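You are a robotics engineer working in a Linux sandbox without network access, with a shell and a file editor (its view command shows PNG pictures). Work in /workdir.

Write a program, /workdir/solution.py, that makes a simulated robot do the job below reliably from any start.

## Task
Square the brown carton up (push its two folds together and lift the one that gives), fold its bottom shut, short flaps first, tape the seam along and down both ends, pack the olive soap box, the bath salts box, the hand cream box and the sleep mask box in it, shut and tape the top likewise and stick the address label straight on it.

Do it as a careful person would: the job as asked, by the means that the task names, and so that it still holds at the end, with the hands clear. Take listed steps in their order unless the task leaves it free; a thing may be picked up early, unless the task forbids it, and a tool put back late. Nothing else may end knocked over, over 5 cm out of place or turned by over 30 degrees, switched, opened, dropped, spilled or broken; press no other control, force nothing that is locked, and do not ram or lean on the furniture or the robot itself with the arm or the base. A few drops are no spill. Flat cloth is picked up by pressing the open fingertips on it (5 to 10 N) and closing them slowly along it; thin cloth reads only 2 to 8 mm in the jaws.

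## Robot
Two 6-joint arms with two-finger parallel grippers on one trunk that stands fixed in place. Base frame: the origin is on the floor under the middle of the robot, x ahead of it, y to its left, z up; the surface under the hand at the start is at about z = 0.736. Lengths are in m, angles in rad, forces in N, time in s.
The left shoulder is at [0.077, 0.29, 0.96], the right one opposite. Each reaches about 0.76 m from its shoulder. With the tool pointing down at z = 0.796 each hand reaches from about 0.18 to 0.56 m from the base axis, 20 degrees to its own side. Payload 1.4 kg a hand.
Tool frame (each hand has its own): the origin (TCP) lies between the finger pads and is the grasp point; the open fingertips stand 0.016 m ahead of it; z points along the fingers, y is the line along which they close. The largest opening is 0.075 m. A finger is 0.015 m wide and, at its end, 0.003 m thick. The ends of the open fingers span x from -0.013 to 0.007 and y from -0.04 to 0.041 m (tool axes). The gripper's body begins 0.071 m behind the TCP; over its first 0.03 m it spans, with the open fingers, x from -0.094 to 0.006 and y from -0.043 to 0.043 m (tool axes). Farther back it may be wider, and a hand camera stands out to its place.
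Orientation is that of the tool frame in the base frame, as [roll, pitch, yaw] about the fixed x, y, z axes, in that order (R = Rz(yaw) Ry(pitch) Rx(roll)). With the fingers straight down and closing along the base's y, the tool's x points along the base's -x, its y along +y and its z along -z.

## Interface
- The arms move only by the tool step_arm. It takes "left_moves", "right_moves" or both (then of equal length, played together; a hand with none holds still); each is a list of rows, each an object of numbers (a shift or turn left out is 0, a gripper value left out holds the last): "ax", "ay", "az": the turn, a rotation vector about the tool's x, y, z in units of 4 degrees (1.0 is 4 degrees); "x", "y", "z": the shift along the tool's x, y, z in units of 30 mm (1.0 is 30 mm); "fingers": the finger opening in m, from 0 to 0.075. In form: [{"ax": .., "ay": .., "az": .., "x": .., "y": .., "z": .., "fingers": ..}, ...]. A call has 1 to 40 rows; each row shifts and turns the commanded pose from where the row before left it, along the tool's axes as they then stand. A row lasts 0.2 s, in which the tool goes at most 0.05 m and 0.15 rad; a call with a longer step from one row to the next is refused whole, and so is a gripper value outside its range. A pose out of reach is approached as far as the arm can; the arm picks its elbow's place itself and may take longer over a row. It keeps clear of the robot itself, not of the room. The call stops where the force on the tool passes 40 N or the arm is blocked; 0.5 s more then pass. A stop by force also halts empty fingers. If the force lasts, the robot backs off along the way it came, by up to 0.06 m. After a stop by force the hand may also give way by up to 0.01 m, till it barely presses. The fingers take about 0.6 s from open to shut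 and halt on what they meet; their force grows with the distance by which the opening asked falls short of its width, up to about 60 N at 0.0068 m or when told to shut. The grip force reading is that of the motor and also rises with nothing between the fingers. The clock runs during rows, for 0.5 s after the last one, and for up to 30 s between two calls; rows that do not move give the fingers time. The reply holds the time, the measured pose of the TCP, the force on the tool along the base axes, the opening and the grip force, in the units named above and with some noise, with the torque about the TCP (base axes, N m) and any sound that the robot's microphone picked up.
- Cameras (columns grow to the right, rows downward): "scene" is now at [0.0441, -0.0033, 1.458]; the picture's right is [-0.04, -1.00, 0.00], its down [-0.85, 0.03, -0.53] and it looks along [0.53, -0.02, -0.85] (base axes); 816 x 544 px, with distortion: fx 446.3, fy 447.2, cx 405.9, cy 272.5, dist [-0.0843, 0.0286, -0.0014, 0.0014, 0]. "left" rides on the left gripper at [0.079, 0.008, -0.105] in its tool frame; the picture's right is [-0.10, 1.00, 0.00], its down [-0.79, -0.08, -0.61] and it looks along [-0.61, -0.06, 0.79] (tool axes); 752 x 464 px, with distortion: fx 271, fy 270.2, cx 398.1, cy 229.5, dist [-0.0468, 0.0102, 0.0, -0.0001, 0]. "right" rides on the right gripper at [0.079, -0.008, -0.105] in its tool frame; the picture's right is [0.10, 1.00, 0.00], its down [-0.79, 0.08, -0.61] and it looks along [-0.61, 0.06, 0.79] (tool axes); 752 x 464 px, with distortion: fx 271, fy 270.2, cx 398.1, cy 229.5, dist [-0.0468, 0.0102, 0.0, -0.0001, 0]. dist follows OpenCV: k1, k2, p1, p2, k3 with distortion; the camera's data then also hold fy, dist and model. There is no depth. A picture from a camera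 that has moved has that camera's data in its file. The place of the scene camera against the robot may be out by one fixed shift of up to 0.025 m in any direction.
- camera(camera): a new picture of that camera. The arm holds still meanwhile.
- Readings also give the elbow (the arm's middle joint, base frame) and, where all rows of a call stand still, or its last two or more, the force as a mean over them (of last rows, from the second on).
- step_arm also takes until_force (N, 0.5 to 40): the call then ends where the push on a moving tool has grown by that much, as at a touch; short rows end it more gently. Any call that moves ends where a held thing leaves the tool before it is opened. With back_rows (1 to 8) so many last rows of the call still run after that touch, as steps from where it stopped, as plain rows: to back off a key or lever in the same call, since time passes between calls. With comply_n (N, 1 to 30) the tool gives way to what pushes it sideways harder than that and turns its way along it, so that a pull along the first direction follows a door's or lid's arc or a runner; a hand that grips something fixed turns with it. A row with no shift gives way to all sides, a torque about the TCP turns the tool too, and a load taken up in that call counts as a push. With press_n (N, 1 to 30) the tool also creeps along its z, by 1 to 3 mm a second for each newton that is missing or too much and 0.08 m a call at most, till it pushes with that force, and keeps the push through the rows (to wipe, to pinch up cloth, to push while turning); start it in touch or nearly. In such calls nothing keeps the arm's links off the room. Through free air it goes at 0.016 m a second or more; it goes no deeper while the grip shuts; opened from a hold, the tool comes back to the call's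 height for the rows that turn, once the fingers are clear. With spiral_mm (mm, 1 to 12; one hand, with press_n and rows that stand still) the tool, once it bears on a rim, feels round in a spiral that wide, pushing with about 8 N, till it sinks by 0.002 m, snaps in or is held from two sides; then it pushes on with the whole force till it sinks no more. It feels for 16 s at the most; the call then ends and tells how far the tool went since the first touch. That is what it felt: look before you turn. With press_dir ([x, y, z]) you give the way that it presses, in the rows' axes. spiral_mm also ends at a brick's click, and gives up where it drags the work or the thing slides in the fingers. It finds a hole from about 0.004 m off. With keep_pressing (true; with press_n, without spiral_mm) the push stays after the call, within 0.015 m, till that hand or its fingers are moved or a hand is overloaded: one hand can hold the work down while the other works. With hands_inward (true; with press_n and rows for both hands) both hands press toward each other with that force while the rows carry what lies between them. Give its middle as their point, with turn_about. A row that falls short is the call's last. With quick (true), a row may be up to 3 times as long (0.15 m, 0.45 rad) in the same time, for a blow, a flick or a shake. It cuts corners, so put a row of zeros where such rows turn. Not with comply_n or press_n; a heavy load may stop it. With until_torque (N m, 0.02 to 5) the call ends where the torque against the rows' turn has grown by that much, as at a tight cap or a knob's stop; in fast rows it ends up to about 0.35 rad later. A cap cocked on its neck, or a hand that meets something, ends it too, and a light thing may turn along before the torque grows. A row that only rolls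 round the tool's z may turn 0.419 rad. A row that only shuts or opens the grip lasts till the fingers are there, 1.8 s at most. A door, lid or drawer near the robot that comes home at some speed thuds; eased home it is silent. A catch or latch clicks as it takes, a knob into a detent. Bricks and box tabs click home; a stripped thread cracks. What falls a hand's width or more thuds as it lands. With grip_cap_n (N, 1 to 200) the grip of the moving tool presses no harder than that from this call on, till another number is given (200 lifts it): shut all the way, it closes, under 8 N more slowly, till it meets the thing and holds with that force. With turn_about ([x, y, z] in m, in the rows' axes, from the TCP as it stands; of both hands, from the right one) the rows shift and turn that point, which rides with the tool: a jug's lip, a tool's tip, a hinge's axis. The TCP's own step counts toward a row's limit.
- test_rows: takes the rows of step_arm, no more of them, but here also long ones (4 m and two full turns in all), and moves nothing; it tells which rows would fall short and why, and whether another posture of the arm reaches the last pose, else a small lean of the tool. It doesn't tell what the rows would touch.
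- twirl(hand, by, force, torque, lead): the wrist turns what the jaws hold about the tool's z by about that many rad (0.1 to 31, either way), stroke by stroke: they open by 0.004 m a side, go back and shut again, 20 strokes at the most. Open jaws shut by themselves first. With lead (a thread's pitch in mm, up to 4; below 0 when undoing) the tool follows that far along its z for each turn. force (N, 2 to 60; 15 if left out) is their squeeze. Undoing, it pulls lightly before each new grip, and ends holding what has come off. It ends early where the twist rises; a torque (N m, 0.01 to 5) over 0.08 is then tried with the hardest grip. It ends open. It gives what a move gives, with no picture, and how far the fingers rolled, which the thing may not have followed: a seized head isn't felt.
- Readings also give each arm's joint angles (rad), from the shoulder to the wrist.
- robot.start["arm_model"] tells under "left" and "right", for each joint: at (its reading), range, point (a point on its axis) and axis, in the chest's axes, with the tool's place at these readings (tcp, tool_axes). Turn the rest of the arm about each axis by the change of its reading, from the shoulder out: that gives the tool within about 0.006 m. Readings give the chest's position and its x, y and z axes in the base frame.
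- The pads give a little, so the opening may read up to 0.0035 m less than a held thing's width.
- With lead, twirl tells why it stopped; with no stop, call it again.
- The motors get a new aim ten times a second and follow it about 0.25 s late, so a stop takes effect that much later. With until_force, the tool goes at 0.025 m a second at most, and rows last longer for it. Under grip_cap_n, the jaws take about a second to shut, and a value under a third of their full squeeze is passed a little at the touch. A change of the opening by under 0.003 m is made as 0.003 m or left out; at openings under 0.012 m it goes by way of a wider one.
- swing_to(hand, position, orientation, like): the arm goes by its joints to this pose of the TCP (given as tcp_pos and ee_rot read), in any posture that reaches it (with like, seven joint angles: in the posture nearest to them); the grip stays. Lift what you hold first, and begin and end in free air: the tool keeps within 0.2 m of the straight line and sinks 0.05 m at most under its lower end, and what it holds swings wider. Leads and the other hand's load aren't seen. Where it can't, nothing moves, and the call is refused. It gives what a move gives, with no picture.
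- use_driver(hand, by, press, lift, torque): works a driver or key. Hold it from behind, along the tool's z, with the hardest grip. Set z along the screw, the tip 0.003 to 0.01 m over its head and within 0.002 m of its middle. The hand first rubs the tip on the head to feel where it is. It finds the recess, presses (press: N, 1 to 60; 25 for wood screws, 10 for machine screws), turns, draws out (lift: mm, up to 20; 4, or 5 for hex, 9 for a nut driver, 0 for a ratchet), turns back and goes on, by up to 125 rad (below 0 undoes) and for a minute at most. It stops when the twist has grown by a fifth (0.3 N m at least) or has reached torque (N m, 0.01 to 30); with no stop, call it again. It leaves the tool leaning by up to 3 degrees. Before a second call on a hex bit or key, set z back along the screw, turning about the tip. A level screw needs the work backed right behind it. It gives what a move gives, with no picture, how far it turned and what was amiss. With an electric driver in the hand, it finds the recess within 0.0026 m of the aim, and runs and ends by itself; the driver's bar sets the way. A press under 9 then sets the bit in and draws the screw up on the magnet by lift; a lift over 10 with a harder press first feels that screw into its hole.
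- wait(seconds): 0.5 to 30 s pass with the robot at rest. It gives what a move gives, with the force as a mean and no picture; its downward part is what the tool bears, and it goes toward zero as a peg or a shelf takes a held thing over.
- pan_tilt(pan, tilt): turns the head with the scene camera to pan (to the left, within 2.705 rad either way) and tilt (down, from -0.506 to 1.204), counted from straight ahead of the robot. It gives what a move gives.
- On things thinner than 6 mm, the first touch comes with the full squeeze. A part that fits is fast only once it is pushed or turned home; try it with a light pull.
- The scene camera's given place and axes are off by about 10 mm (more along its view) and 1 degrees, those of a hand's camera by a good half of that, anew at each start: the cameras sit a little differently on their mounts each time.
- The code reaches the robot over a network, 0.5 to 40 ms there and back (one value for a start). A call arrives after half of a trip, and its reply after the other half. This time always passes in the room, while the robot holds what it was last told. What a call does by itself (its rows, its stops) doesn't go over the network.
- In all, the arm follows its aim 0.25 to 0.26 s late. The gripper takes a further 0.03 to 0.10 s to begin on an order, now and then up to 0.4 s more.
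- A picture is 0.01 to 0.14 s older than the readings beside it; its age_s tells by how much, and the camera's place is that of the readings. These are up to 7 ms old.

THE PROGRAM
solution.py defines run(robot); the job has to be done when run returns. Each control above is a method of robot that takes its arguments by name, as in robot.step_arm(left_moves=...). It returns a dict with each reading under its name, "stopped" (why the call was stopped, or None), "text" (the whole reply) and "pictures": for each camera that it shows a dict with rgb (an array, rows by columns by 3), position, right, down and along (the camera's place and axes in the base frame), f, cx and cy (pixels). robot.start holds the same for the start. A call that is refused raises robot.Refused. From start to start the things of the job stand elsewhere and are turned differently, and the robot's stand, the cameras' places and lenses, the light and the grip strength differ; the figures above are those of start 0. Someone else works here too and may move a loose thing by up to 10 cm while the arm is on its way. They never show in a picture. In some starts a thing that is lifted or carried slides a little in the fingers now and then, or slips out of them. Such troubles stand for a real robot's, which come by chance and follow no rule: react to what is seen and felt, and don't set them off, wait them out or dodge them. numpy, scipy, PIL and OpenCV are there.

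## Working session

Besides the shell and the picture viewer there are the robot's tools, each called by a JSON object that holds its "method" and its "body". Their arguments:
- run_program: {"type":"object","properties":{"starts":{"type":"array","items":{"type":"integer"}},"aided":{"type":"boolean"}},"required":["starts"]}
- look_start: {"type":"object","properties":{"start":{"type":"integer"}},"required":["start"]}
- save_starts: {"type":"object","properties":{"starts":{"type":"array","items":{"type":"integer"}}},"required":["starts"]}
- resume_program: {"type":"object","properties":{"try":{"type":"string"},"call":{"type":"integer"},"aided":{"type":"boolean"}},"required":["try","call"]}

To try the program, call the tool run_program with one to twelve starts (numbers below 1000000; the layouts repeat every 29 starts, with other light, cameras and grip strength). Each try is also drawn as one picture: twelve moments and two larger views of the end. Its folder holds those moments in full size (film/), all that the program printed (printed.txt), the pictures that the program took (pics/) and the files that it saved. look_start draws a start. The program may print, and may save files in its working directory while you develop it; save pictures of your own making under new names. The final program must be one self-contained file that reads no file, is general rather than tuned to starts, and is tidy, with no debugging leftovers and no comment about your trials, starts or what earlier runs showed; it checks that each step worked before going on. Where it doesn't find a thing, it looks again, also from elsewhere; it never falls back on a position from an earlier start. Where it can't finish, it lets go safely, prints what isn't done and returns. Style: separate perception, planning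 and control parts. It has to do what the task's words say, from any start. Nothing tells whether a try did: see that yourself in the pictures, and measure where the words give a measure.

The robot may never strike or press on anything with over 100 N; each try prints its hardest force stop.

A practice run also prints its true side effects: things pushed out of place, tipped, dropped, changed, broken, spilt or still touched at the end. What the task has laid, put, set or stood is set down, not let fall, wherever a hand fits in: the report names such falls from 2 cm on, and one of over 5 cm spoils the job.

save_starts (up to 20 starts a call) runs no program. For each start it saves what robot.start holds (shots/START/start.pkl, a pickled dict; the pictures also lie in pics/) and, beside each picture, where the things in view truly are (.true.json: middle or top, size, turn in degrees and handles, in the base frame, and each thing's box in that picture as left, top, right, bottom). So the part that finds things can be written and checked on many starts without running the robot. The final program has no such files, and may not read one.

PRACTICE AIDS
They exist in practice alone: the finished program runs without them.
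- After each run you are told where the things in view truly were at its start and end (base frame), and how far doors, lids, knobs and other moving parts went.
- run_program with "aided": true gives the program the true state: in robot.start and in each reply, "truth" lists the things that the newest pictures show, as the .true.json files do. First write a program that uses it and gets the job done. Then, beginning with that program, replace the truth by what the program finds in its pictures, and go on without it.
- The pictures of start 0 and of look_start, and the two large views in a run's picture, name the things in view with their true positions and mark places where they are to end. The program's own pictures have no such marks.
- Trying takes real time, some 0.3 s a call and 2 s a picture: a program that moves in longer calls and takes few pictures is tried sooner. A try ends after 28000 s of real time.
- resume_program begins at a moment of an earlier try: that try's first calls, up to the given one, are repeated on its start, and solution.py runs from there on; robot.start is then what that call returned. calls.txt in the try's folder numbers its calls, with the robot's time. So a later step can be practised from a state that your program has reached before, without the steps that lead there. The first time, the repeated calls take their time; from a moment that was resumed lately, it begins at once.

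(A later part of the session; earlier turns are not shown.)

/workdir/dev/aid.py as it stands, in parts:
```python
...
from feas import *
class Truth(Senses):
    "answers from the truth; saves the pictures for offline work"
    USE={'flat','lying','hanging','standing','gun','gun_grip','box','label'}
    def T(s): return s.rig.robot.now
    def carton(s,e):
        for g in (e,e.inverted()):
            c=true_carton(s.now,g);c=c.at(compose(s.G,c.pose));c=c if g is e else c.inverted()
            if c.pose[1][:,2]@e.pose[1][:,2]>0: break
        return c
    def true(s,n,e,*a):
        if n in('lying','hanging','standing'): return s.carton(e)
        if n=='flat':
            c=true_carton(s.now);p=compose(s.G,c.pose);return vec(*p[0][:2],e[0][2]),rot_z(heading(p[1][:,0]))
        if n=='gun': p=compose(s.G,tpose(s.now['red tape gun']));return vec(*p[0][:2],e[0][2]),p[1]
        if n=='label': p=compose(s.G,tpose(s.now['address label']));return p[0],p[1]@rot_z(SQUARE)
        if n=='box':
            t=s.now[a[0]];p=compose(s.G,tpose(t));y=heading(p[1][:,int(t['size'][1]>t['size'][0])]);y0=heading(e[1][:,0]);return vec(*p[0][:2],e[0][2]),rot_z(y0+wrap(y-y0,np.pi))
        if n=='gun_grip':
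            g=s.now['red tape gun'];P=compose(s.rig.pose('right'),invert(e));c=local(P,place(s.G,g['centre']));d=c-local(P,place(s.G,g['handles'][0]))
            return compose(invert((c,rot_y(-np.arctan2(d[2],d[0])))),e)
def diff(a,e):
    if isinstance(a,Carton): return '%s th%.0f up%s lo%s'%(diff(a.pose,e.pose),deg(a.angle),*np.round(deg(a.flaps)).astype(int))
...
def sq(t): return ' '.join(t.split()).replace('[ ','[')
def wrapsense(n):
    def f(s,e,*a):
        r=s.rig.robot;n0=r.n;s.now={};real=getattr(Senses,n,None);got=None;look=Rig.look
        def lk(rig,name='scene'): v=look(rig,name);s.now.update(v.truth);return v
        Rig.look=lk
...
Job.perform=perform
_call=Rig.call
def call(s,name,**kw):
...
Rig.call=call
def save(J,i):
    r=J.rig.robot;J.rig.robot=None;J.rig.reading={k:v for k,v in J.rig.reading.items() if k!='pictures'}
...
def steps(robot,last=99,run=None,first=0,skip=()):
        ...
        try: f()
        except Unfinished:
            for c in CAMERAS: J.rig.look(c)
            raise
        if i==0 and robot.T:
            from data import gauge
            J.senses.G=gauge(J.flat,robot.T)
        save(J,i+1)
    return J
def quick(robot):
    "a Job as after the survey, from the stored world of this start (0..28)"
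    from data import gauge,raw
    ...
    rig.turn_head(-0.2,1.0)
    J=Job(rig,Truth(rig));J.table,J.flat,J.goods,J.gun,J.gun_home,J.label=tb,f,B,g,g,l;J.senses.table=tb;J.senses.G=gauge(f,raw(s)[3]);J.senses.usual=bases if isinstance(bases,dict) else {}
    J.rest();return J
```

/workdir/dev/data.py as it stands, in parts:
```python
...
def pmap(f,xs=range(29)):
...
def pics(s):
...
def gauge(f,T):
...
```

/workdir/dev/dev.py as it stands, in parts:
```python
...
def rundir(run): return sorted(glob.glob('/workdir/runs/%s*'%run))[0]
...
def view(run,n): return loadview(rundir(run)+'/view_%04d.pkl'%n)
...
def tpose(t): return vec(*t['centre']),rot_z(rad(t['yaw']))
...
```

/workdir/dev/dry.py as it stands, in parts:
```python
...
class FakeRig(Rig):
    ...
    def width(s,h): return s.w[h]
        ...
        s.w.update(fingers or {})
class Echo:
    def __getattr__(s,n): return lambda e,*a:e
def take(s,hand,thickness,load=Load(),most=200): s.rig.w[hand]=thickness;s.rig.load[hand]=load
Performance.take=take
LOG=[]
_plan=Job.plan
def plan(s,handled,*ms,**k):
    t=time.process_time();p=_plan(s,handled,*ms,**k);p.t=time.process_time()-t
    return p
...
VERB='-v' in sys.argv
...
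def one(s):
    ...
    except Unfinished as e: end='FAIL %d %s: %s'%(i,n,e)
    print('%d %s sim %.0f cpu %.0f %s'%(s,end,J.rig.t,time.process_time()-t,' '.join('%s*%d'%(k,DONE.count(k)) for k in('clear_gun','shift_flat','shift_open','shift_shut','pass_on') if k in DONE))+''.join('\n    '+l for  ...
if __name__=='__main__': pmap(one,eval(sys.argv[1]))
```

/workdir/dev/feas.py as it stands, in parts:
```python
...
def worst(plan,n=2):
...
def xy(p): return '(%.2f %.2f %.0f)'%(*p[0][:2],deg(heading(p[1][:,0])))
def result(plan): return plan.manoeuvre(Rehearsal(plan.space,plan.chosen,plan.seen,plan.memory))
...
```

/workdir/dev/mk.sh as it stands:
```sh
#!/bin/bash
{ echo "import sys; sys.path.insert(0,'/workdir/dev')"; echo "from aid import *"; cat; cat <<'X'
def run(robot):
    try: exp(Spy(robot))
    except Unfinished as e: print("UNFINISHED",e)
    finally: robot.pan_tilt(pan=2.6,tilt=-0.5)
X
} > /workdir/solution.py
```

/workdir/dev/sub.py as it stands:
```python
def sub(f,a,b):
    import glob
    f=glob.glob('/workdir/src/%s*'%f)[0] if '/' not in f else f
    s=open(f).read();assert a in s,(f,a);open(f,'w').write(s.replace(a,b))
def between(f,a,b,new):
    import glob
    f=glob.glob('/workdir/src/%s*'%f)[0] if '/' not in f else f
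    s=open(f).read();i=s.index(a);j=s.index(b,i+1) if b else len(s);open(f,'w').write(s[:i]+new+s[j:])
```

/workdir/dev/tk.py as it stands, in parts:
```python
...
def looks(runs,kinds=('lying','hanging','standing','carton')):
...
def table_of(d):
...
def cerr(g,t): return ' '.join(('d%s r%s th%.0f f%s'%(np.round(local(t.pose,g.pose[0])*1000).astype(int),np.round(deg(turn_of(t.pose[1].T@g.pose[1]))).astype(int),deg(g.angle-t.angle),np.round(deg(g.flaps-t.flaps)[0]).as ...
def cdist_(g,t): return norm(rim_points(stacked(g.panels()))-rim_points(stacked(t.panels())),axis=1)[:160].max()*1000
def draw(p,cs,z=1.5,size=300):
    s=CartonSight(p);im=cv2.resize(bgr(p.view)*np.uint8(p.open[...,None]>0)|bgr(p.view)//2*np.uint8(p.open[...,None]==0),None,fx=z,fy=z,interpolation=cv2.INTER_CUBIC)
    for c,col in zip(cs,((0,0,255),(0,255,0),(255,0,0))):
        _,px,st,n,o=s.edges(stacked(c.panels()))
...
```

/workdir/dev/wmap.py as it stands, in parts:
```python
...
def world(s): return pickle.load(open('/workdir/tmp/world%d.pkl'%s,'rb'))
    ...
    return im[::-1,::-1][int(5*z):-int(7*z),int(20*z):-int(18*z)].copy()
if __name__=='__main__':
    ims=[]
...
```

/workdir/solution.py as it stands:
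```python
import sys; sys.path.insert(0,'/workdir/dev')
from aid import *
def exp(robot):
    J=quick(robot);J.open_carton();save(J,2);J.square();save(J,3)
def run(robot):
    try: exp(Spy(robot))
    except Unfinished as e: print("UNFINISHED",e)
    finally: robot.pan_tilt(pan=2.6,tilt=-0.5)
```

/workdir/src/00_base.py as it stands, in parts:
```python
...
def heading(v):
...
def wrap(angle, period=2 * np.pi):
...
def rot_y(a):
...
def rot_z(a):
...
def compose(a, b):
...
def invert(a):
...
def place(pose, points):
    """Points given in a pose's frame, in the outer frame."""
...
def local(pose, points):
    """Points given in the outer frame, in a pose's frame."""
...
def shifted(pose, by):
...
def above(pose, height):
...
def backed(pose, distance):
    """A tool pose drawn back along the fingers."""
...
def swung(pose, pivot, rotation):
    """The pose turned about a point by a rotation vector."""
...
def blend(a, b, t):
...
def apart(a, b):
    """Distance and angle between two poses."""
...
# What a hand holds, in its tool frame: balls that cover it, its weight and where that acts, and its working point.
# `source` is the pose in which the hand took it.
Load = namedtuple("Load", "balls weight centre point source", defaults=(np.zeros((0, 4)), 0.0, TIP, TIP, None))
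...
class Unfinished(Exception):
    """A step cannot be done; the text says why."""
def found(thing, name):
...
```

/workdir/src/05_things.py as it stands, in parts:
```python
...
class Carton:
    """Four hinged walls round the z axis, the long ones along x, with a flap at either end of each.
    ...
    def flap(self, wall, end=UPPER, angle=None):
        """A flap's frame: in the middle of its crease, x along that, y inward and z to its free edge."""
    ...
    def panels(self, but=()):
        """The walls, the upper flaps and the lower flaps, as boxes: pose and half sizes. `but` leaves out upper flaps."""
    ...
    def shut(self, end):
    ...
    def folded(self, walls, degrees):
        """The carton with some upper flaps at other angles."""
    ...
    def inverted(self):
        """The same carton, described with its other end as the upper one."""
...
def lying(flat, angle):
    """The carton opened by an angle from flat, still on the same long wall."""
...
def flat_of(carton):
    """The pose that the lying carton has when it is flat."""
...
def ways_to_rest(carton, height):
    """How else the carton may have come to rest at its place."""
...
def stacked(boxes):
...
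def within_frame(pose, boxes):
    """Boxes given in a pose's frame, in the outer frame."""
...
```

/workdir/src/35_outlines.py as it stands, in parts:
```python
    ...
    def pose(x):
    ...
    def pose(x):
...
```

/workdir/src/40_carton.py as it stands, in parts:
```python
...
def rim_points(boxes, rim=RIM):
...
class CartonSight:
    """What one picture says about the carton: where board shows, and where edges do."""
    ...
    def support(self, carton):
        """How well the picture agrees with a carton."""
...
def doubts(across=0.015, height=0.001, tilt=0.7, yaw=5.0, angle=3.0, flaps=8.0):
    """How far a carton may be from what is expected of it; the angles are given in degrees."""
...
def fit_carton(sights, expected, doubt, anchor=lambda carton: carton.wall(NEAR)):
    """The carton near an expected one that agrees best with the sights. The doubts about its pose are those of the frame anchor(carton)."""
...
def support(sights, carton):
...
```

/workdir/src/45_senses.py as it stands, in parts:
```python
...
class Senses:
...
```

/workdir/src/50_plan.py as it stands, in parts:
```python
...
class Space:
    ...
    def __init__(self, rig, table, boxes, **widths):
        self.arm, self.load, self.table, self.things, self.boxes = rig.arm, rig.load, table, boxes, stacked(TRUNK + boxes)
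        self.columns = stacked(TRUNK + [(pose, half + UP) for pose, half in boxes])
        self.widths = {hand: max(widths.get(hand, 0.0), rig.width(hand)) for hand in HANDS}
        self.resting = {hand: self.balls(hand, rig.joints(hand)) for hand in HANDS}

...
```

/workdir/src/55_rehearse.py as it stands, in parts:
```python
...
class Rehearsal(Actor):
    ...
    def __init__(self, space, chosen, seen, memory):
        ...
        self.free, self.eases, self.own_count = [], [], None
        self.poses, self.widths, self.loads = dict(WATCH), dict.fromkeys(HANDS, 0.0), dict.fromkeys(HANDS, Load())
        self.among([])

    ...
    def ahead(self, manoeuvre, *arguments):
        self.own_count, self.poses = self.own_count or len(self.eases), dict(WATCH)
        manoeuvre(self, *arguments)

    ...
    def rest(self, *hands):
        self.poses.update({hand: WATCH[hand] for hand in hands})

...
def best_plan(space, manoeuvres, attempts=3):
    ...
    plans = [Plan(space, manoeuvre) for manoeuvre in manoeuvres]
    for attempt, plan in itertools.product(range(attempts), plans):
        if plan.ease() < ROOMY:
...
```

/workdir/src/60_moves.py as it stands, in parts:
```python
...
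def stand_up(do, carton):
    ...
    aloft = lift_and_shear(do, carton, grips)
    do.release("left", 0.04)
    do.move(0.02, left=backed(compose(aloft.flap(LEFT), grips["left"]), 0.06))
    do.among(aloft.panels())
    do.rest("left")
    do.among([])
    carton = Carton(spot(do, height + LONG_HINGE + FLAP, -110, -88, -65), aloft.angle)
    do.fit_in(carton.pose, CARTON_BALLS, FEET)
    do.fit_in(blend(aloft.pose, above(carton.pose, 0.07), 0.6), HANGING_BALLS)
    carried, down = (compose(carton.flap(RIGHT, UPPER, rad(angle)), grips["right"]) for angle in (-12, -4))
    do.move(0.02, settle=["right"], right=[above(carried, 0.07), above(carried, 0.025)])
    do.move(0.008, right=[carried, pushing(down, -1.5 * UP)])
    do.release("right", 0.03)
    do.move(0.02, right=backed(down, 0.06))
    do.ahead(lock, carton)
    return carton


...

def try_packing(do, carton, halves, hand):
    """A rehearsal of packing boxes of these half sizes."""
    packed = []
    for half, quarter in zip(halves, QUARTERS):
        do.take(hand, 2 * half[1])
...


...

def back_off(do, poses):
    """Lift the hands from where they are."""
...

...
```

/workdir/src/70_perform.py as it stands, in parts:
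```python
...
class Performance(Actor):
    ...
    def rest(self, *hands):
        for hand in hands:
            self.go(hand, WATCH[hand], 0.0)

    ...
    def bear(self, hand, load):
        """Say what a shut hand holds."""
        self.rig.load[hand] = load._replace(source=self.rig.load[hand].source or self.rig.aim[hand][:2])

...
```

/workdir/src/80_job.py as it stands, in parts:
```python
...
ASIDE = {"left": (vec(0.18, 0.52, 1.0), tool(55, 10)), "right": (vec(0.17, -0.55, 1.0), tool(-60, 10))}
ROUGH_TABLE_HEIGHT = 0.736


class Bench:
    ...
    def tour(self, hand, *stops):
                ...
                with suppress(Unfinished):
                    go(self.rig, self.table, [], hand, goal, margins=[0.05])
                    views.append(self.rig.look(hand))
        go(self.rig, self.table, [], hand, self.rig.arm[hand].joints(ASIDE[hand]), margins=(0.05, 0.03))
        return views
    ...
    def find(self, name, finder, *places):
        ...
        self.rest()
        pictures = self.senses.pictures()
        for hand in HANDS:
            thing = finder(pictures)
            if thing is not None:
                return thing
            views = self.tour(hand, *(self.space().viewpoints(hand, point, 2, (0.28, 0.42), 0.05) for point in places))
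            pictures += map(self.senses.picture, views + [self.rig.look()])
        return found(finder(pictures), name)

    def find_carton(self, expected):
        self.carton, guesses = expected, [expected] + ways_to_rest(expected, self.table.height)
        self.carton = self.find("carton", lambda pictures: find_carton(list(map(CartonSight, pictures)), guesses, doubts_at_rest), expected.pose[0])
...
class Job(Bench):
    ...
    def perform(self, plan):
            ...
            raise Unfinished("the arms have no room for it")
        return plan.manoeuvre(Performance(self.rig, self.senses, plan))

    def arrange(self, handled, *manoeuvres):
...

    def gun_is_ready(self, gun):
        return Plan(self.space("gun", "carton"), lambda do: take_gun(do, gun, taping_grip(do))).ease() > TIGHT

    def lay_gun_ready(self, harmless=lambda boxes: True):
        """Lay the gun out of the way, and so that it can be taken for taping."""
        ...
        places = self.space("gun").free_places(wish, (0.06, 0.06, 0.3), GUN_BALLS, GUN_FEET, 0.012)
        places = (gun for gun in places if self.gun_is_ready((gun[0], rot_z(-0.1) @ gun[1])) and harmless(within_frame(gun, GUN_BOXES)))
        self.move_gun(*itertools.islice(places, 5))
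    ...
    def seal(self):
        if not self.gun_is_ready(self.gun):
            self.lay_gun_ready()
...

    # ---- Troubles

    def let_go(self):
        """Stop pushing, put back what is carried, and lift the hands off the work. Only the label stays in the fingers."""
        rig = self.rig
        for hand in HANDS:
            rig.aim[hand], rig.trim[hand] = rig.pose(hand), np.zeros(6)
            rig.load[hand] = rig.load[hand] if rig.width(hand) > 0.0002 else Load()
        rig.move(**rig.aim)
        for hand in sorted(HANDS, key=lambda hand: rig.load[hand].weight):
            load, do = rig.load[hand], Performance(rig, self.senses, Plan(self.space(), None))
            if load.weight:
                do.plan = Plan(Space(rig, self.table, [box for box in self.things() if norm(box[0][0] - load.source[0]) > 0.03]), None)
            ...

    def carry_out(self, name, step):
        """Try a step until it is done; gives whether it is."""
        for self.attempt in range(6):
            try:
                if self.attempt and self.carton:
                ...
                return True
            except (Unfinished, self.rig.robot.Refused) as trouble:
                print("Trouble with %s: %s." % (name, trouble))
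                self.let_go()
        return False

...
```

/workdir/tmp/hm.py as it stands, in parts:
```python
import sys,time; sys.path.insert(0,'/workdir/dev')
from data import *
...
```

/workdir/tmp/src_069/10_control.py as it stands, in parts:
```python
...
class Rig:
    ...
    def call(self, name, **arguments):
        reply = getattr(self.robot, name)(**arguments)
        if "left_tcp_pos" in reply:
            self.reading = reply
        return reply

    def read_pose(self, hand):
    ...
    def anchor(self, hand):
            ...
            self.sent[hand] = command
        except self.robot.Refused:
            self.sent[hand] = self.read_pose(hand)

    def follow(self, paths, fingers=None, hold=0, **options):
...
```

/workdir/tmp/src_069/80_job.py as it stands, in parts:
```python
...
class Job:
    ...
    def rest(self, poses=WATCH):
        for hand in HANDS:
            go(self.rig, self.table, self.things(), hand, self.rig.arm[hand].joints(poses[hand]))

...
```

```bash
cd /workdir && cat > tmp/e.py <<'E'
import sys;sys.path.insert(0,'/workdir/dev')
from sub import *
sub('10','''        reply = getattr(self.robot, name)(**arguments)
''','''        try:
            reply = getattr(self.robot, name)(**arguments)
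        except self.robot.Refused as refusal:
            raise Unfinished("the robot refused: %s" % refusal) from None
''')
sub('10','''        except self.robot.Refused:
            self.sent[hand] = self.read_pose(hand)
''','''        except Unfinished:
            self.sent[hand] = self.read_pose(hand)

    def relax(self):
        """Stop pushing on anything, and forget the loads that are gone."""
        for hand in HANDS:
            self.aim[hand], self.trim[hand] = self.pose(hand), np.zeros(6)
            self.load[hand] = self.load[hand] if self.width(hand) > 0.0002 else Load()
        self.move(**self.aim)
''')
sub('50','''        self.resting = {hand''','''        self.poses = {hand: rig.aim[hand][:2] for hand in HANDS}
        self.resting = {hand''')
sub('50','rig.arm, rig.load, table','rig.arm, dict(rig.load), table')
sub('55','dict(WATCH), dict.fromkeys(HANDS, 0.0), dict.fromkeys(HANDS, Load())','dict(space.poses), dict(space.widths), dict(space.load)')
sub('55','''        self.poses.update({hand: WATCH[hand] for hand in hands})''','''        for hand in hands:
            self.poses[hand], self.widths[hand] = WATCH[hand], 0.0''')
sub('55','''        self.own_count, self.poses = self.own_count or len(self.eases), dict(WATCH)
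''','''        self.own_count = self.own_count or len(self.eases)
        self.rest(*HANDS)
''')
sub('55','''    for attempt, plan in itertools.product(range(attempts), plans):''','''    if not plans:
        raise Unfinished("there is no room for it")
    for attempt, plan in itertools.product(range(attempts), plans):''')
between('60','def back_off',None,'''def back_off(do, hand, pose, work):
    """Lift a hand from where it is."""
    back = backed(pose, do.choose(0.0, 0.04, 0.06))
    do.among(work)
    do.move(0.015, **{hand: [back, above(back, do.choose(0.0, 0.05, 0.06))]})


def put_back(do, hand, source):
    do.travel(**{hand: above(source, 0.06)})
    do.move(0.012, **{hand: above(source, 0.002)})
''')
sub('60','''def try_packing(do, carton, halves, hand):
    """A rehearsal of packing boxes of these half sizes."""
    packed = []
    for half, quarter in zip(halves, QUARTERS):''','''def try_packing(do, carton, halves, hand, packed=()):
    """A rehearsal of packing boxes of these half sizes."""
    packed = list(packed)
    for half, quarter in zip(halves, QUARTERS[len(packed):]):''')
sub('60','''    do.release("left", 0.04)
    do.move(0.02, left=backed(compose(aloft.flap(LEFT), grips["left"]), 0.06))
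    do.among(aloft.panels())
    do.rest("left")
    do.among([])
    carton = Carton(spot(do, height + LONG_HINGE + FLAP, -110, -88, -65), aloft.angle)
    do.fit_in(carton.pose, CARTON_BALLS, FEET)
    do.fit_in(blend(aloft.pose, above(carton.pose, 0.07), 0.6), HANGING_BALLS)
    carried, down = (compose(carton.flap(RIGHT, UPPER, rad(angle)), grips["right"]) for angle in (-12, -4))
''','''    carton = Carton(spot(do, height + LONG_HINGE + FLAP, -110, -88, -65), aloft.angle)
    do.fit_in(carton.pose, CARTON_BALLS, FEET)
    do.fit_in(blend(aloft.pose, above(carton.pose, 0.07), 0.6), HANGING_BALLS)
    carried, down = (compose(carton.flap(RIGHT, UPPER, rad(angle)), grips["right"]) for angle in (-12, -4))
    do.bear("right", Load(weight=0.5, source=down))
    do.release("left", 0.04)
    do.move(0.02, left=backed(compose(aloft.flap(LEFT), grips["left"]), 0.06))
    do.among(aloft.panels())
    do.rest("left")
    do.among([])
''')
sub('70','source=self.rig.load[hand].source or self.rig.aim[hand][:2])','source=load.source or self.rig.load[hand].source or self.rig.aim[hand][:2])')
sub('00','`source` is the pose in which the hand took it.','`source` is a pose in which the hand can let go of it.')
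open('/workdir/src/70_perform.py','a').write('''
    def let_go(self):
        """After a trouble: put back what is carried, and lift the hands off the work. Only the label stays in the fingers."""
        rig = self.rig
        with suppress(Unfinished):
            rig.relax()
        for hand, load in sorted(rig.load.items(), key=lambda item: item[1].weight):
            with suppress(Unfinished):
                if load.weight:
                    put_back(self, hand, load.source)
                if load.source and rig.width(hand) > BOARD / 3:
                    self.release(hand, 0.025)
                if apart(rig.aim[hand], WATCH[hand])[0] > 0.05:
                    space = Space(rig, self.plan.space.table, self.plan.space.things)
                    plan = best_plan(space, [partial(back_off, hand=hand, pose=rig.aim[hand], work=self.work)], 1)
                    plan.manoeuvre(Performance(rig, self.senses, plan))
''')
between('80','    def let_go','    def carry_out','')
sub('80','''        return plan.manoeuvre(Performance(self.rig, self.senses, plan))
''','''        do = Performance(self.rig, self.senses, plan)
        try:
            return plan.manoeuvre(do)
        except Unfinished:
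            do.let_go()
            raise
''')
sub('80','''            except (Unfinished, self.rig.robot.Refused) as trouble:
                print("Trouble with %s: %s." % (name, trouble))
                self.let_go()
''','''            except Unfinished as trouble:
                print("Trouble with %s: %s." % (name, trouble))
''')
sub('80','''    # ---- Troubles

''','')
sub('80','for self.attempt in range(6):','for self.attempt in range(ATTEMPTS):')
sub('80','ROUGH_TABLE_HEIGHT = 0.736\n','ROUGH_TABLE_HEIGHT = 0.736\nATTEMPTS = 6\n')
sub('80','self.table, [], hand, goal,','self.table, self.things(), hand, goal,')
sub('80','self.table, [], hand, self.rig','self.table, self.things(), hand, self.rig')
between('80','''        pictures = self.senses.pictures()
        for hand in HANDS:''','    def find_carton','''        pictures = self.senses.pictures()
        thing = finder(pictures)
        for hand in HANDS:
            if thing is None:
                views = self.tour(hand, *(self.space().viewpoints(hand, point, 2, (0.28, 0.42), 0.05) for point in places))
                pictures += map(self.senses.picture, views + [self.rig.look()])
                thing = finder(pictures)
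                self.rest()
        return found(thing, name)

''')
A='/workdir/dev/aid.py'
between(A,'class Truth','def diff','''class Truth(Senses):
    "logs the senses against the truth; saves the pictures for offline work"
    USE=set();G=None
    def true_carton(s,e):
        for g in (e,e.inverted()):
            c=true_carton(s.now,g);c=c.at(compose(s.G,c.pose));c=c if g is e else c.inverted()
            if c.pose[1][:,2]@e.pose[1][:,2]>-.3: break
        return c
    def true(s,n,e,*a):
        if n in('carton','hanging'): return s.true_carton(e)
        if n=='gun': p=compose(s.G,tpose(s.now['red tape gun']));return vec(*p[0][:2],e[0][2]),p[1]
        if n=='label': p=compose(s.G,tpose(s.now['address label']));y0=heading(e[1][:,0]);return p[0],rot_z(y0+wrap(heading(p[1][:,1])-y0,np.pi))
        if n=='box':
            t=s.now[a[0]];p=compose(s.G,tpose(t));y=heading(p[1][:,int(t['size'][1]>t['size'][0])]);y0=heading(e[1][:,0]);return p[0],rot_z(y0+wrap(y-y0,np.pi))
        if n=='gun_grip':
            g=s.now['red tape gun'];P=compose(s.rig.pose('right'),invert(e));c=local(P,place(s.G,g['centre']));d=c-local(P,place(s.G,g['handles'][0]))
            return compose(invert((c,rot_y(-np.arctan2(d[2],d[0])))),e)
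''')
between(A,'def wrapsense','_call=Rig.call','''def logged(s,n,e,a,real,tag=''):
    r=s.rig.robot;n0=r.n;s.now={};got=full=None;look=Rig.look;AG.clear()
    def lk(rig,name='scene'): v=look(rig,name);s.now.update(v.truth);return v
    Rig.look=lk
    try: full=real();got=full[0] if tag and n=='box' else full
    except Unfinished as x:
        if n not in s.USE or tag: raise
        print('   sense',n,'failed:',x)
    finally:
        Rig.look=look
        try: t=s.true(n,got or e,*a) if s.now and s.G else None
        except (KeyError,AttributeError) as x: t=None
        pickle.dump(dict(sense=n,find=bool(tag),expected=e,details=a,true=t,got=got,views=(n0+1,r.n),usual=s.usual),open('sense_%04d.pkl'%r.n,'wb'))
        big=got is None or (t is not None and worst_err(got,t)>.008)
        line=sq('#%d %s%s %s'%(r.n,tag,n,diff(got or t or e,e))+(' FAILED' if got is None else ' ERR '+err(got,t) if t is not None else '')+(' ag%.2f'%AG[-1] if AG else ''))
        with open('trace.txt','a') as f: print(line,file=f)
        if big or LOUD: print(line)
    return t if n in s.USE and t is not None and not tag else full
LOUD=[];AG=[]
_ag=sol.agreement
def ag(*a): AG.append(_ag(*a));return AG[-1]
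sol.agreement=ag
_ts=sol.tape_shares
def ts(*a): r=_ts(*a);print('tape shares',[None if x is None else round(float(x),2) for x in r]);return r
sol.tape_shares=ts
def worst_err(g,t): return .6*norm(rim_points(stacked(g.panels()))-rim_points(stacked(t.panels())),axis=1)[:160].max() if isinstance(g,Carton) else np.dot(apart(g,t),(1,.05))
def wrapsense(n): setattr(Truth,n,lambda s,e,*a:logged(s,n,e,a,lambda:getattr(Senses,n)(s,e,*a)))
def err(g,t): return diff(Carton(g.pose,g.angle-t.angle,g.flaps-t.flaps),t) if isinstance(g,Carton) else diff(g,t)
for n in('carton','hanging','gun','gun_grip','box','label'): wrapsense(n)
_find=Bench.find
def find(J,name,finder,*places):
    J.rest();n,e={'carton':('carton',J.carton),'tape gun':('gun',J.gun),'label':('label',J.label)}.get(name) or (('box',J.goods[name][0]) if name in GOODS else ('label',finder.keywords['guess']))
    return logged(J.senses,n,e,(name,),lambda:_find(J,name,finder,*places),'find ')
Bench.find=find
_perf=Job.perform
def perform(s,p):
    if not s.rig.load['left'].source or 1: save(s,'c%d'%s.rig.robot.n,True)
    print('> #%d'%s.rig.robot.n,p.manoeuvre.func.__name__,brief(result(p)),worst(p) if p.ease()<.001 else '');return _perf(s,p)
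Job.perform=perform
''')
between(A,'def save','def quick','''def save(J,i,quiet=False):
    r=J.rig.robot;J.rig.robot=None;J.rig.reading={k:v for k,v in J.rig.reading.items() if k!='pictures'}
    pickle.dump((J,r.n,r.T),open('job_%s.pkl'%i,'wb'));J.rig.robot=r
    if not quiet: print('== step',i,'at call',r.n,'t %.0f cpu %.0f'%(J.rig.reading['t'],time.process_time()))
def load(robot,run,i):
    J,robot.n,T=pickle.load(open(rundir(run)+'/job_%s.pkl'%i,'rb'));J.rig.robot=robot;robot.T={**T,**robot.T};return J
def steps(J,first=0,last=99,attempts=2):
    sol.ATTEMPTS=attempts
    for i,(n,f) in list(enumerate(J.steps()))[first:last+1]:
        if not J.carry_out(n,f):
            for c in CAMERAS: J.rig.look(c)
            save(J,'end');break
        if i==0 and J.rig.robot.T:
            from data import gauge
            J.senses.G=gauge(flat_of(J.carton),J.rig.robot.T)
        save(J,i+1)
    return J
def fresh(robot): rig=Rig(robot);return Job(rig,Truth(rig))
''')
sub(A,'J.table,J.flat,J.goods,J.gun,J.gun_home,J.label=tb,f,B,g,g,l','J.table,J.carton,J.goods,J.gun,J.gun_home,J.label=tb,lying(f,rad(2)),B,g,g,l')
open('/workdir/dev/feas.py','a').write('''def brief(r):
    try: return xy(r.pose if isinstance(r,Carton) else r[0] if isinstance(r[0],tuple) else r)
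    except Exception: return ''
''')
D='/workdir/dev/dry.py'
between(D,'class Echo','LOG=[]','''class Echo:
    def __getattr__(s,n): return lambda e=None,*a:e
def take(s,hand,thickness,load=Load(),most=200): s.rig.w[hand]=max(thickness,.0004);s.bear(hand,load)
Performance.take=take
def find(J,name,finder,*places):
    J.rest();return {'carton':J.carton,'tape gun':J.gun,'label':J.label}.get(name) or J.goods.get(name) or finder.keywords['guess']
Bench.find=find;sol.tape_shares=lambda *a:[1]
''')
between(D,'_plan=Job.plan','VERB=','''_perf=Job.perform;DONE=[];T0=[0]
def perform(s,p):
    if p.ease()<.001 or VERB: LOG.append('%s%s %s [%.0fs]'%(p.manoeuvre.func.__name__,brief(result(p)),worst(p),time.process_time()-T0[0]))
    DONE.append(p.manoeuvre.func.__name__)
    try: return _perf(s,p)
    finally: T0[0]=time.process_time()
Job.perform=perform;Performance.let_go=lambda s:0
''')
sub(D,'J.table,J.flat,J.goods,J.gun,J.gun_home,J.label=tb,f,B,g,g,l','J.table,J.carton,J.goods,J.gun,J.gun_home,J.label=tb,lying(f,rad(2)),B,g,g,l')
sub(D,"('clear_gun','shift_flat','shift_open','shift_shut','pass_on')","('move_gun','shift_flat','shift_open','shift_shut','move_box')")
E
python3 tmp/e.py && cat tmp/hm.py && time python3 dev/dry.py "[14,1]" -v
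```

```text
import sys,time; sys.path.insert(0,'/workdir/dev')
from data import *
def one(s):
    rig,f,P,T,tb=pics(s);B={n:find_goods(n,P,tb) for n in GOODS};g=find_gun(P,tb);l=find_label(P,tb)
    K=list(B.values())+within_frame(g,GUN_BOXES)+within_frame(l,[FEEDER])+[(l,LABEL_HALF)];tb.carve(P,K[:-1]+[(f,FLAT_HALF),(l,LABEL_HALF+.03*UP)]+within_frame(g,[GUN_ROOM]));near=lambda n,r:tb.heights[norm((tb.cells-T[n]['centre'])[...,:2],axis=-1)<r];print(s,near('twine spool',.015).min(),near('twine spool',.06).max(),near('note pad',.06).max(),near('red tape gun',.13).max(),end=' | ',flush=True)
    pickle.dump((rig,f,B,g,l,tb,{p.view.name:p.base for p in P}),open('/workdir/tmp/world%d.pkl'%s,'wb'))
    h=tb.heights;im=cv2.applyColorMap(np.uint8(np.clip(h*12,0,255)),cv2.COLORMAP_JET);im[h==0]=200;im[(h==0)&(tb.inset(tb.cells)>0)]=255
    z=2.2;im=cv2.resize(im,None,fx=z,fy=z,interpolation=cv2.INTER_NEAREST);px=lambda p:np.int32(((p-tb.cells[0,0])[:,1::-1]*100+.5)*z)
    for b in K+[(f,FLAT_HALF)]: cv2.polylines(im,[cv2.convexHull(px(corners(b)))],True,(0,0,0))
    cv2.drawMarker(im,tuple(px(np.array([[.42,-.16,0]]))[0]),(0,0,255),0,9)
    return im[::-1,::-1][10:-10,35:-25].copy()
mont(pmap(one),'/workdir/tmp/m0.png',5,1,list(range(29)))
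1 ok sim 863 cpu 50 move_gun*4 shift_shut*1 move_box*2
    move_gun(0.46 -0.57 40) 12 lay_gun:343 r.table [3s]
    open_up(0.48 -0.22 -73) 4 lift:89 l.things [0s]
    stand_up(0.40 -0.14 -92) 4 fold_flaps:286 r.work [4s]
    lock(0.40 -0.14 -92) 6 fold_flaps:288 r.work [3s]
    move_gun(0.46 -0.57 40) 12 lay_gun:343 r.table [0s]
    fold(0.42 -0.19 -53) 5 fold_flaps:286 arms [3s]
    tape(0.42 -0.19 -53) 9 run_tape:414 r.work [1s]
    lay_down(0.39 -0.15 -90) -1 carry:438 l.things [1s]
    set_upright(0.40 -0.14 -83) 5 put_box:537 r.work [11s]
    pack(0.44 -0.10 -83) 2 pick_box:516 r.things [2s]
    pack(0.45 -0.18 97) 10 put_box:537 r.work [1s]
    move_box(0.36 0.03 33) 14 put_box:536 l.work [3s]
    pack(0.36 -0.10 -83) 4 pick_box:516 r.work [1s]
    move_box(0.36 0.03 33) 11 pick_box:516 l.things [4s]
    pack(0.38 -0.18 97) 4 pick_box:512 r.reach [1s]
    move_gun(0.46 -0.57 40) 12 lay_gun:343 r.table [0s]
    fold(0.43 -0.17 -53) 4 fold_flaps:286 r.work [3s]
    tape(0.43 -0.17 -53) 2 take_gun:336 r.things, 4 lay_gun:344 r.things [0s]
    shift_shut(0.40 -0.15 -78) 8 slide:44 foot [3s]
    take_label 9 lay_label:616 arms [0s]
    lay_label(0.36 -0.16 -78) 9 lay_label:616 arms [0s]
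    move_gun(0.52 -0.51 26) 12 lay_gun:343 r.table [0s]
14 ok sim 875 cpu 52 move_gun*3 shift_shut*1 move_box*3
    open_up(0.41 -0.20 -92) 10 lift_and_shear:139 l.things [2s]
    stand_up(0.39 -0.14 -92) 4 fold_flaps:286 r.work [5s]
    lock(0.39 -0.14 -92) 6 fold_flaps:288 r.work [2s]
    move_gun(0.46 -0.57 40) 12 lay_gun:344 r.things [0s]
    fold(0.42 -0.18 -53) 4 fold_flaps:288 r.work [3s]
    tape(0.42 -0.18 -53) 6 take_gun:336 r.things [1s]
    lay_down(0.40 -0.14 -93) 1 carry:438 l.things [1s]
    set_upright(0.43 -0.14 -90) 4 put_box:537 r.work [10s]
    move_box(0.33 0.04 32) 12 pick_box:516 l.work [5s]
    pack(0.47 -0.09 -90) 9 put_box:536 r.work [2s]
    move_box(0.33 0.04 32) 5 pick_box:516 l.things [4s]
    pack(0.47 -0.18 90) 4 put_box:536 r.work [2s]
    move_box(0.36 0.04 -17) 11 pick_box:516 l.things [3s]
    pack(0.41 -0.08 -90) 8 put_box:537 r.work [2s]
    pack(0.41 -0.18 90) 1 pick_box:512 r.reach, 3 pick_box:519 r.reach [2s]
    move_gun(0.46 -0.57 40) 12 take_gun:336 r.things [0s]
    fold(0.42 -0.17 -55) 6 fold_flaps:286 r.work [3s]
    tape(0.42 -0.17 -55) 0 take_gun:336 r.things, 1 lay_gun:344 r.things [0s]
    shift_shut(0.41 -0.17 -79) 7 slide:44 foot [2s]
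    take_label 9 lay_label:616 arms [0s]
    lay_label(0.38 -0.17 -79) 9 lay_label:616 arms [0s]
    move_gun(0.47 -0.52 8) 12 take_gun:336 r.things [0s]
real	0m52.610s
user	1m41.793s
sys	0m0.233s
```

```bash
cd /workdir && cat > tmp/e.py <<'E'
import sys;sys.path.insert(0,'/workdir/dev')
from sub import *
between('80','    def gun_is_ready','    def lay_gun_ready','''    def ease_of_taking(self, gun):
        return self.plan(["gun", "carton"], lambda do: take_gun(do, gun, taping_grip(do)), attempts=1).ease()

''')
sub('80','''        places = (gun for gun in places if self.gun_is_ready((gun[0], rot_z(-0.1) @ gun[1])) and harmless(within_frame(gun, GUN_BOXES)))''',
'''        places = (gun for gun in places if all(self.ease_of_taking(swung(gun, gun[0], yaw * UP)) > TIGHT for yaw in (-0.08, 0.08))
                  and harmless(within_frame(gun, GUN_BOXES)))''')
sub('80','if not self.gun_is_ready(self.gun):','if self.ease_of_taking(self.gun) < TIGHT / 2:')
E
python3 tmp/e.py; cat > tmp/u.py <<'E'
import sys; sys.path.insert(0,'/workdir/dev')
from data import *
from wmap import world
def one(s):
    rig,f,P,T,tb=pics(s);w=list(world(s));w[-1]={c:np.median([p.base for p in P if p.view.name==c],0) for c in CAMERAS};pickle.dump(tuple(w),open('/workdir/tmp/world%d.pkl'%s,'wb'))
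pmap(one)
E
python3 tmp/u.py
cat > tmp/t1.py <<'E'
import sys;sys.path.insert(0,'/workdir/dev')
from tk import *
def one(a):
    f,d=a;d['usual']=world(int(os.path.dirname(f).split('start')[-1]))[-1]
    P=pictures(f,d);S=[CartonSight(p) for p in P];e,t=d['expected'],d['true'];t0=time.process_time()
    if d['sense']=='hanging': g=fit_carton(S,e,doubts(0.006, 0.006, 6, 6, 10, (1, 1, 1, 6)),lambda c:c.flap(LEFT));h=None
    else:
        g=fit_carton(S,e,doubts_at_rest(e));e2=e.at(swung(shifted(e.pose,vec(.06,.07,0)),e.pose[0]+(.06,.07,0),.3*UP));h=find_carton(S,[e2]+ways_to_rest(e2,table_of(os.path.dirname(f)).height),doubts_at_rest)
    return '%s %s %3.0f>%2.0f ag %.2f/%.2f moved: %s %.1fs %s'%(f[-23:-4].replace('/sense_0',' '),d['sense'][:5],cdist_(e,t),cdist_(g,t),agreement(S,g),agreement(S,t),'%.0f (ag0 %.2f)'%(cdist_(h,t),agreement(S,fit_carton(S,e2,doubts_at_rest(e2)))) if h else None,time.process_time()-t0,tape_shares(P,g) if g.shut(UPPER) else '')
if __name__=='__main__':
    for r in pmap(one,looks(sys.argv[1:])): print(r)
E
python3 tmp/t1.py 062 069
```

```text
2_start0 080 lying  83> 3 ag 0.96/0.96 moved: 3 (ag0 0.96) 0.3s 
_start14 080 lying  21> 2 ag 0.95/0.94 moved: 2 (ag0 0.96) 0.2s 
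_start14 091 hangi  29> 6 ag 0.77/0.57 moved: None 0.1s 
_start14 110 stand   5> 4 ag 0.86/0.82 moved: 4 (ag0 0.86) 0.8s 
_start14 125 stand  13> 2 ag 0.88/0.88 moved: 2 (ag0 0.88) 1.2s 
_start14 150 stand  10> 3 ag 0.81/0.81 moved: 3 (ag0 0.80) 0.7s 
_start14 163 stand  22>11 ag 0.79/0.72 moved: 5 (ag0 0.79) 1.2s 
_start14 179 stand   9> 3 ag 0.84/0.82 moved: 4 (ag0 0.83) 1.3s 
_start14 202 stand   1> 2 ag 0.80/0.79 moved: 68 (ag0 0.29) 1.1s [None, None, np.float64(0.0)]
_start14 242 stand   5> 2 ag 0.88/0.87 moved: 137 (ag0 0.87) 1.1s [None, np.float64(1.0), np.float64(1.0)]
_start14 035 lying   6> 3 ag 0.91/0.91 moved: 3 (ag0 0.91) 0.2s 
_start14 047 hangi  56> 3 ag 0.79/0.81 moved: None 0.1s 
_start14 066 stand  22>16 ag 0.62/0.85 moved: 9 (ag0 0.63) 1.4s 
```

```bash
cd /workdir && cat > tmp/t2.py <<'E'
import sys;sys.path.insert(0,'/workdir/dev')
from tk import *
f,d=[x for x in looks(['062_start14']) if '242' in x[0]][0];d['usual']=world(14)[-1]
P=pictures(f,d);S=[CartonSight(p) for p in P];e,t=d['expected'],d['true'];g=fit_carton(S,e,doubts_at_rest(e))
print(deg(g.flaps),deg(scan_flaps(S,g).flaps),[p.view.name for p in P])
for w in range(4): print([round(support(S,g.folded([w],a))) for a in range(-21,92,7)])
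e2=e.at(swung(shifted(e.pose,vec(.06,.07,0)),e.pose[0]+(.06,.07,0),.3*UP));h=find_carton(S,[e2]+ways_to_rest(e2,world(14)[5].height),doubts_at_rest);print(cerr(h,t),agreement(S,h),support(S,h))
h=find_carton(S,[e]+ways_to_rest(e,world(14)[5].height),doubts_at_rest);print(cerr(h,t),agreement(S,h),support(S,h))
out(np.hstack([draw(p,[h,t],1.3) for p in P]))
E
python3 tmp/t2.py
```

```text
[[90.2295 89.7852 90.4575 90.091 ]
 [ 0.5     0.6     0.4    -0.5   ]] [[ 84.      89.7852  91.     -21.    ]
 [  0.5      0.6      0.4     -0.5   ]] ['scene', 'left', 'right']
[1085, 1105, 1076, 1056, 1080, 1073, 1087, 1105, 1086, 1080, 1083, 1102, 1112, 1129, 1145, 1154, 1140]
[976, 982, 990, 993, 995, 1003, 1022, 1047, 1083, 1118, 1104, 1112, 1115, 1126, 1133, 1141, 1133]
[1035, 1040, 1043, 1049, 1054, 1072, 1098, 1134, 1111, 1099, 1111, 1119, 1150, 1142, 1133, 1143, 1138]
[1154, 1113, 1106, 1103, 1101, 1104, 1109, 1116, 1120, 1122, 1126, 1131, 1137, 1143, 1146, 1138, 1147]
d[0 -1 1] r[1 -1 0] th-1 f[-7 -6 1 -114] 0.7881258176380157 1193.5580772972442
d[0 -1 1] r[1 -1 0] th-0 f[-7 0 0 -114] 0.7855025566231748 1193.036362973431
```

View /workdir/tmp/m0.png

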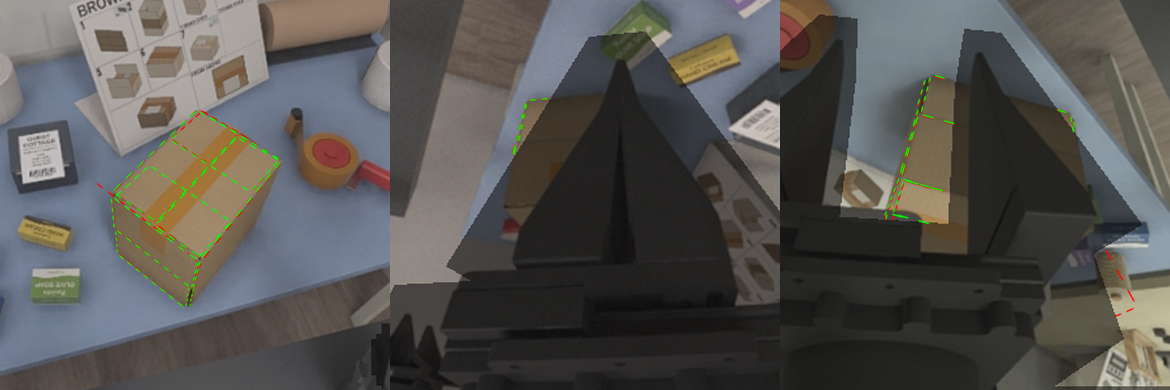

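```bash
cd /workdir && cat > tmp/e.py <<'E'
import sys;sys.path.insert(0,'/workdir/dev')
from sub import *
between('40','''    for wall in SIDES + ENDS:''','def place_carton','''    for wall in SIDES + ENDS:
        now = deg(carton.flaps[UPPER, wall])
        if wall in SIDES or carton.flaps[UPPER, list(SIDES)].max() < 1:
            angles = [now] + [angle for angle in range(-21, 92, 7) if abs(angle - now) > 8]
            carton = carton.folded([wall], max(angles, key=lambda angle: support(sights, carton.folded([wall], angle)) + 15 * (angle == now)))
    return carton


''')
E
python3 tmp/e.py
dev/mk.sh <<'E'
def exp(robot):
    steps(quick(robot),1,2,3)
E
```

```text
(no output)
```

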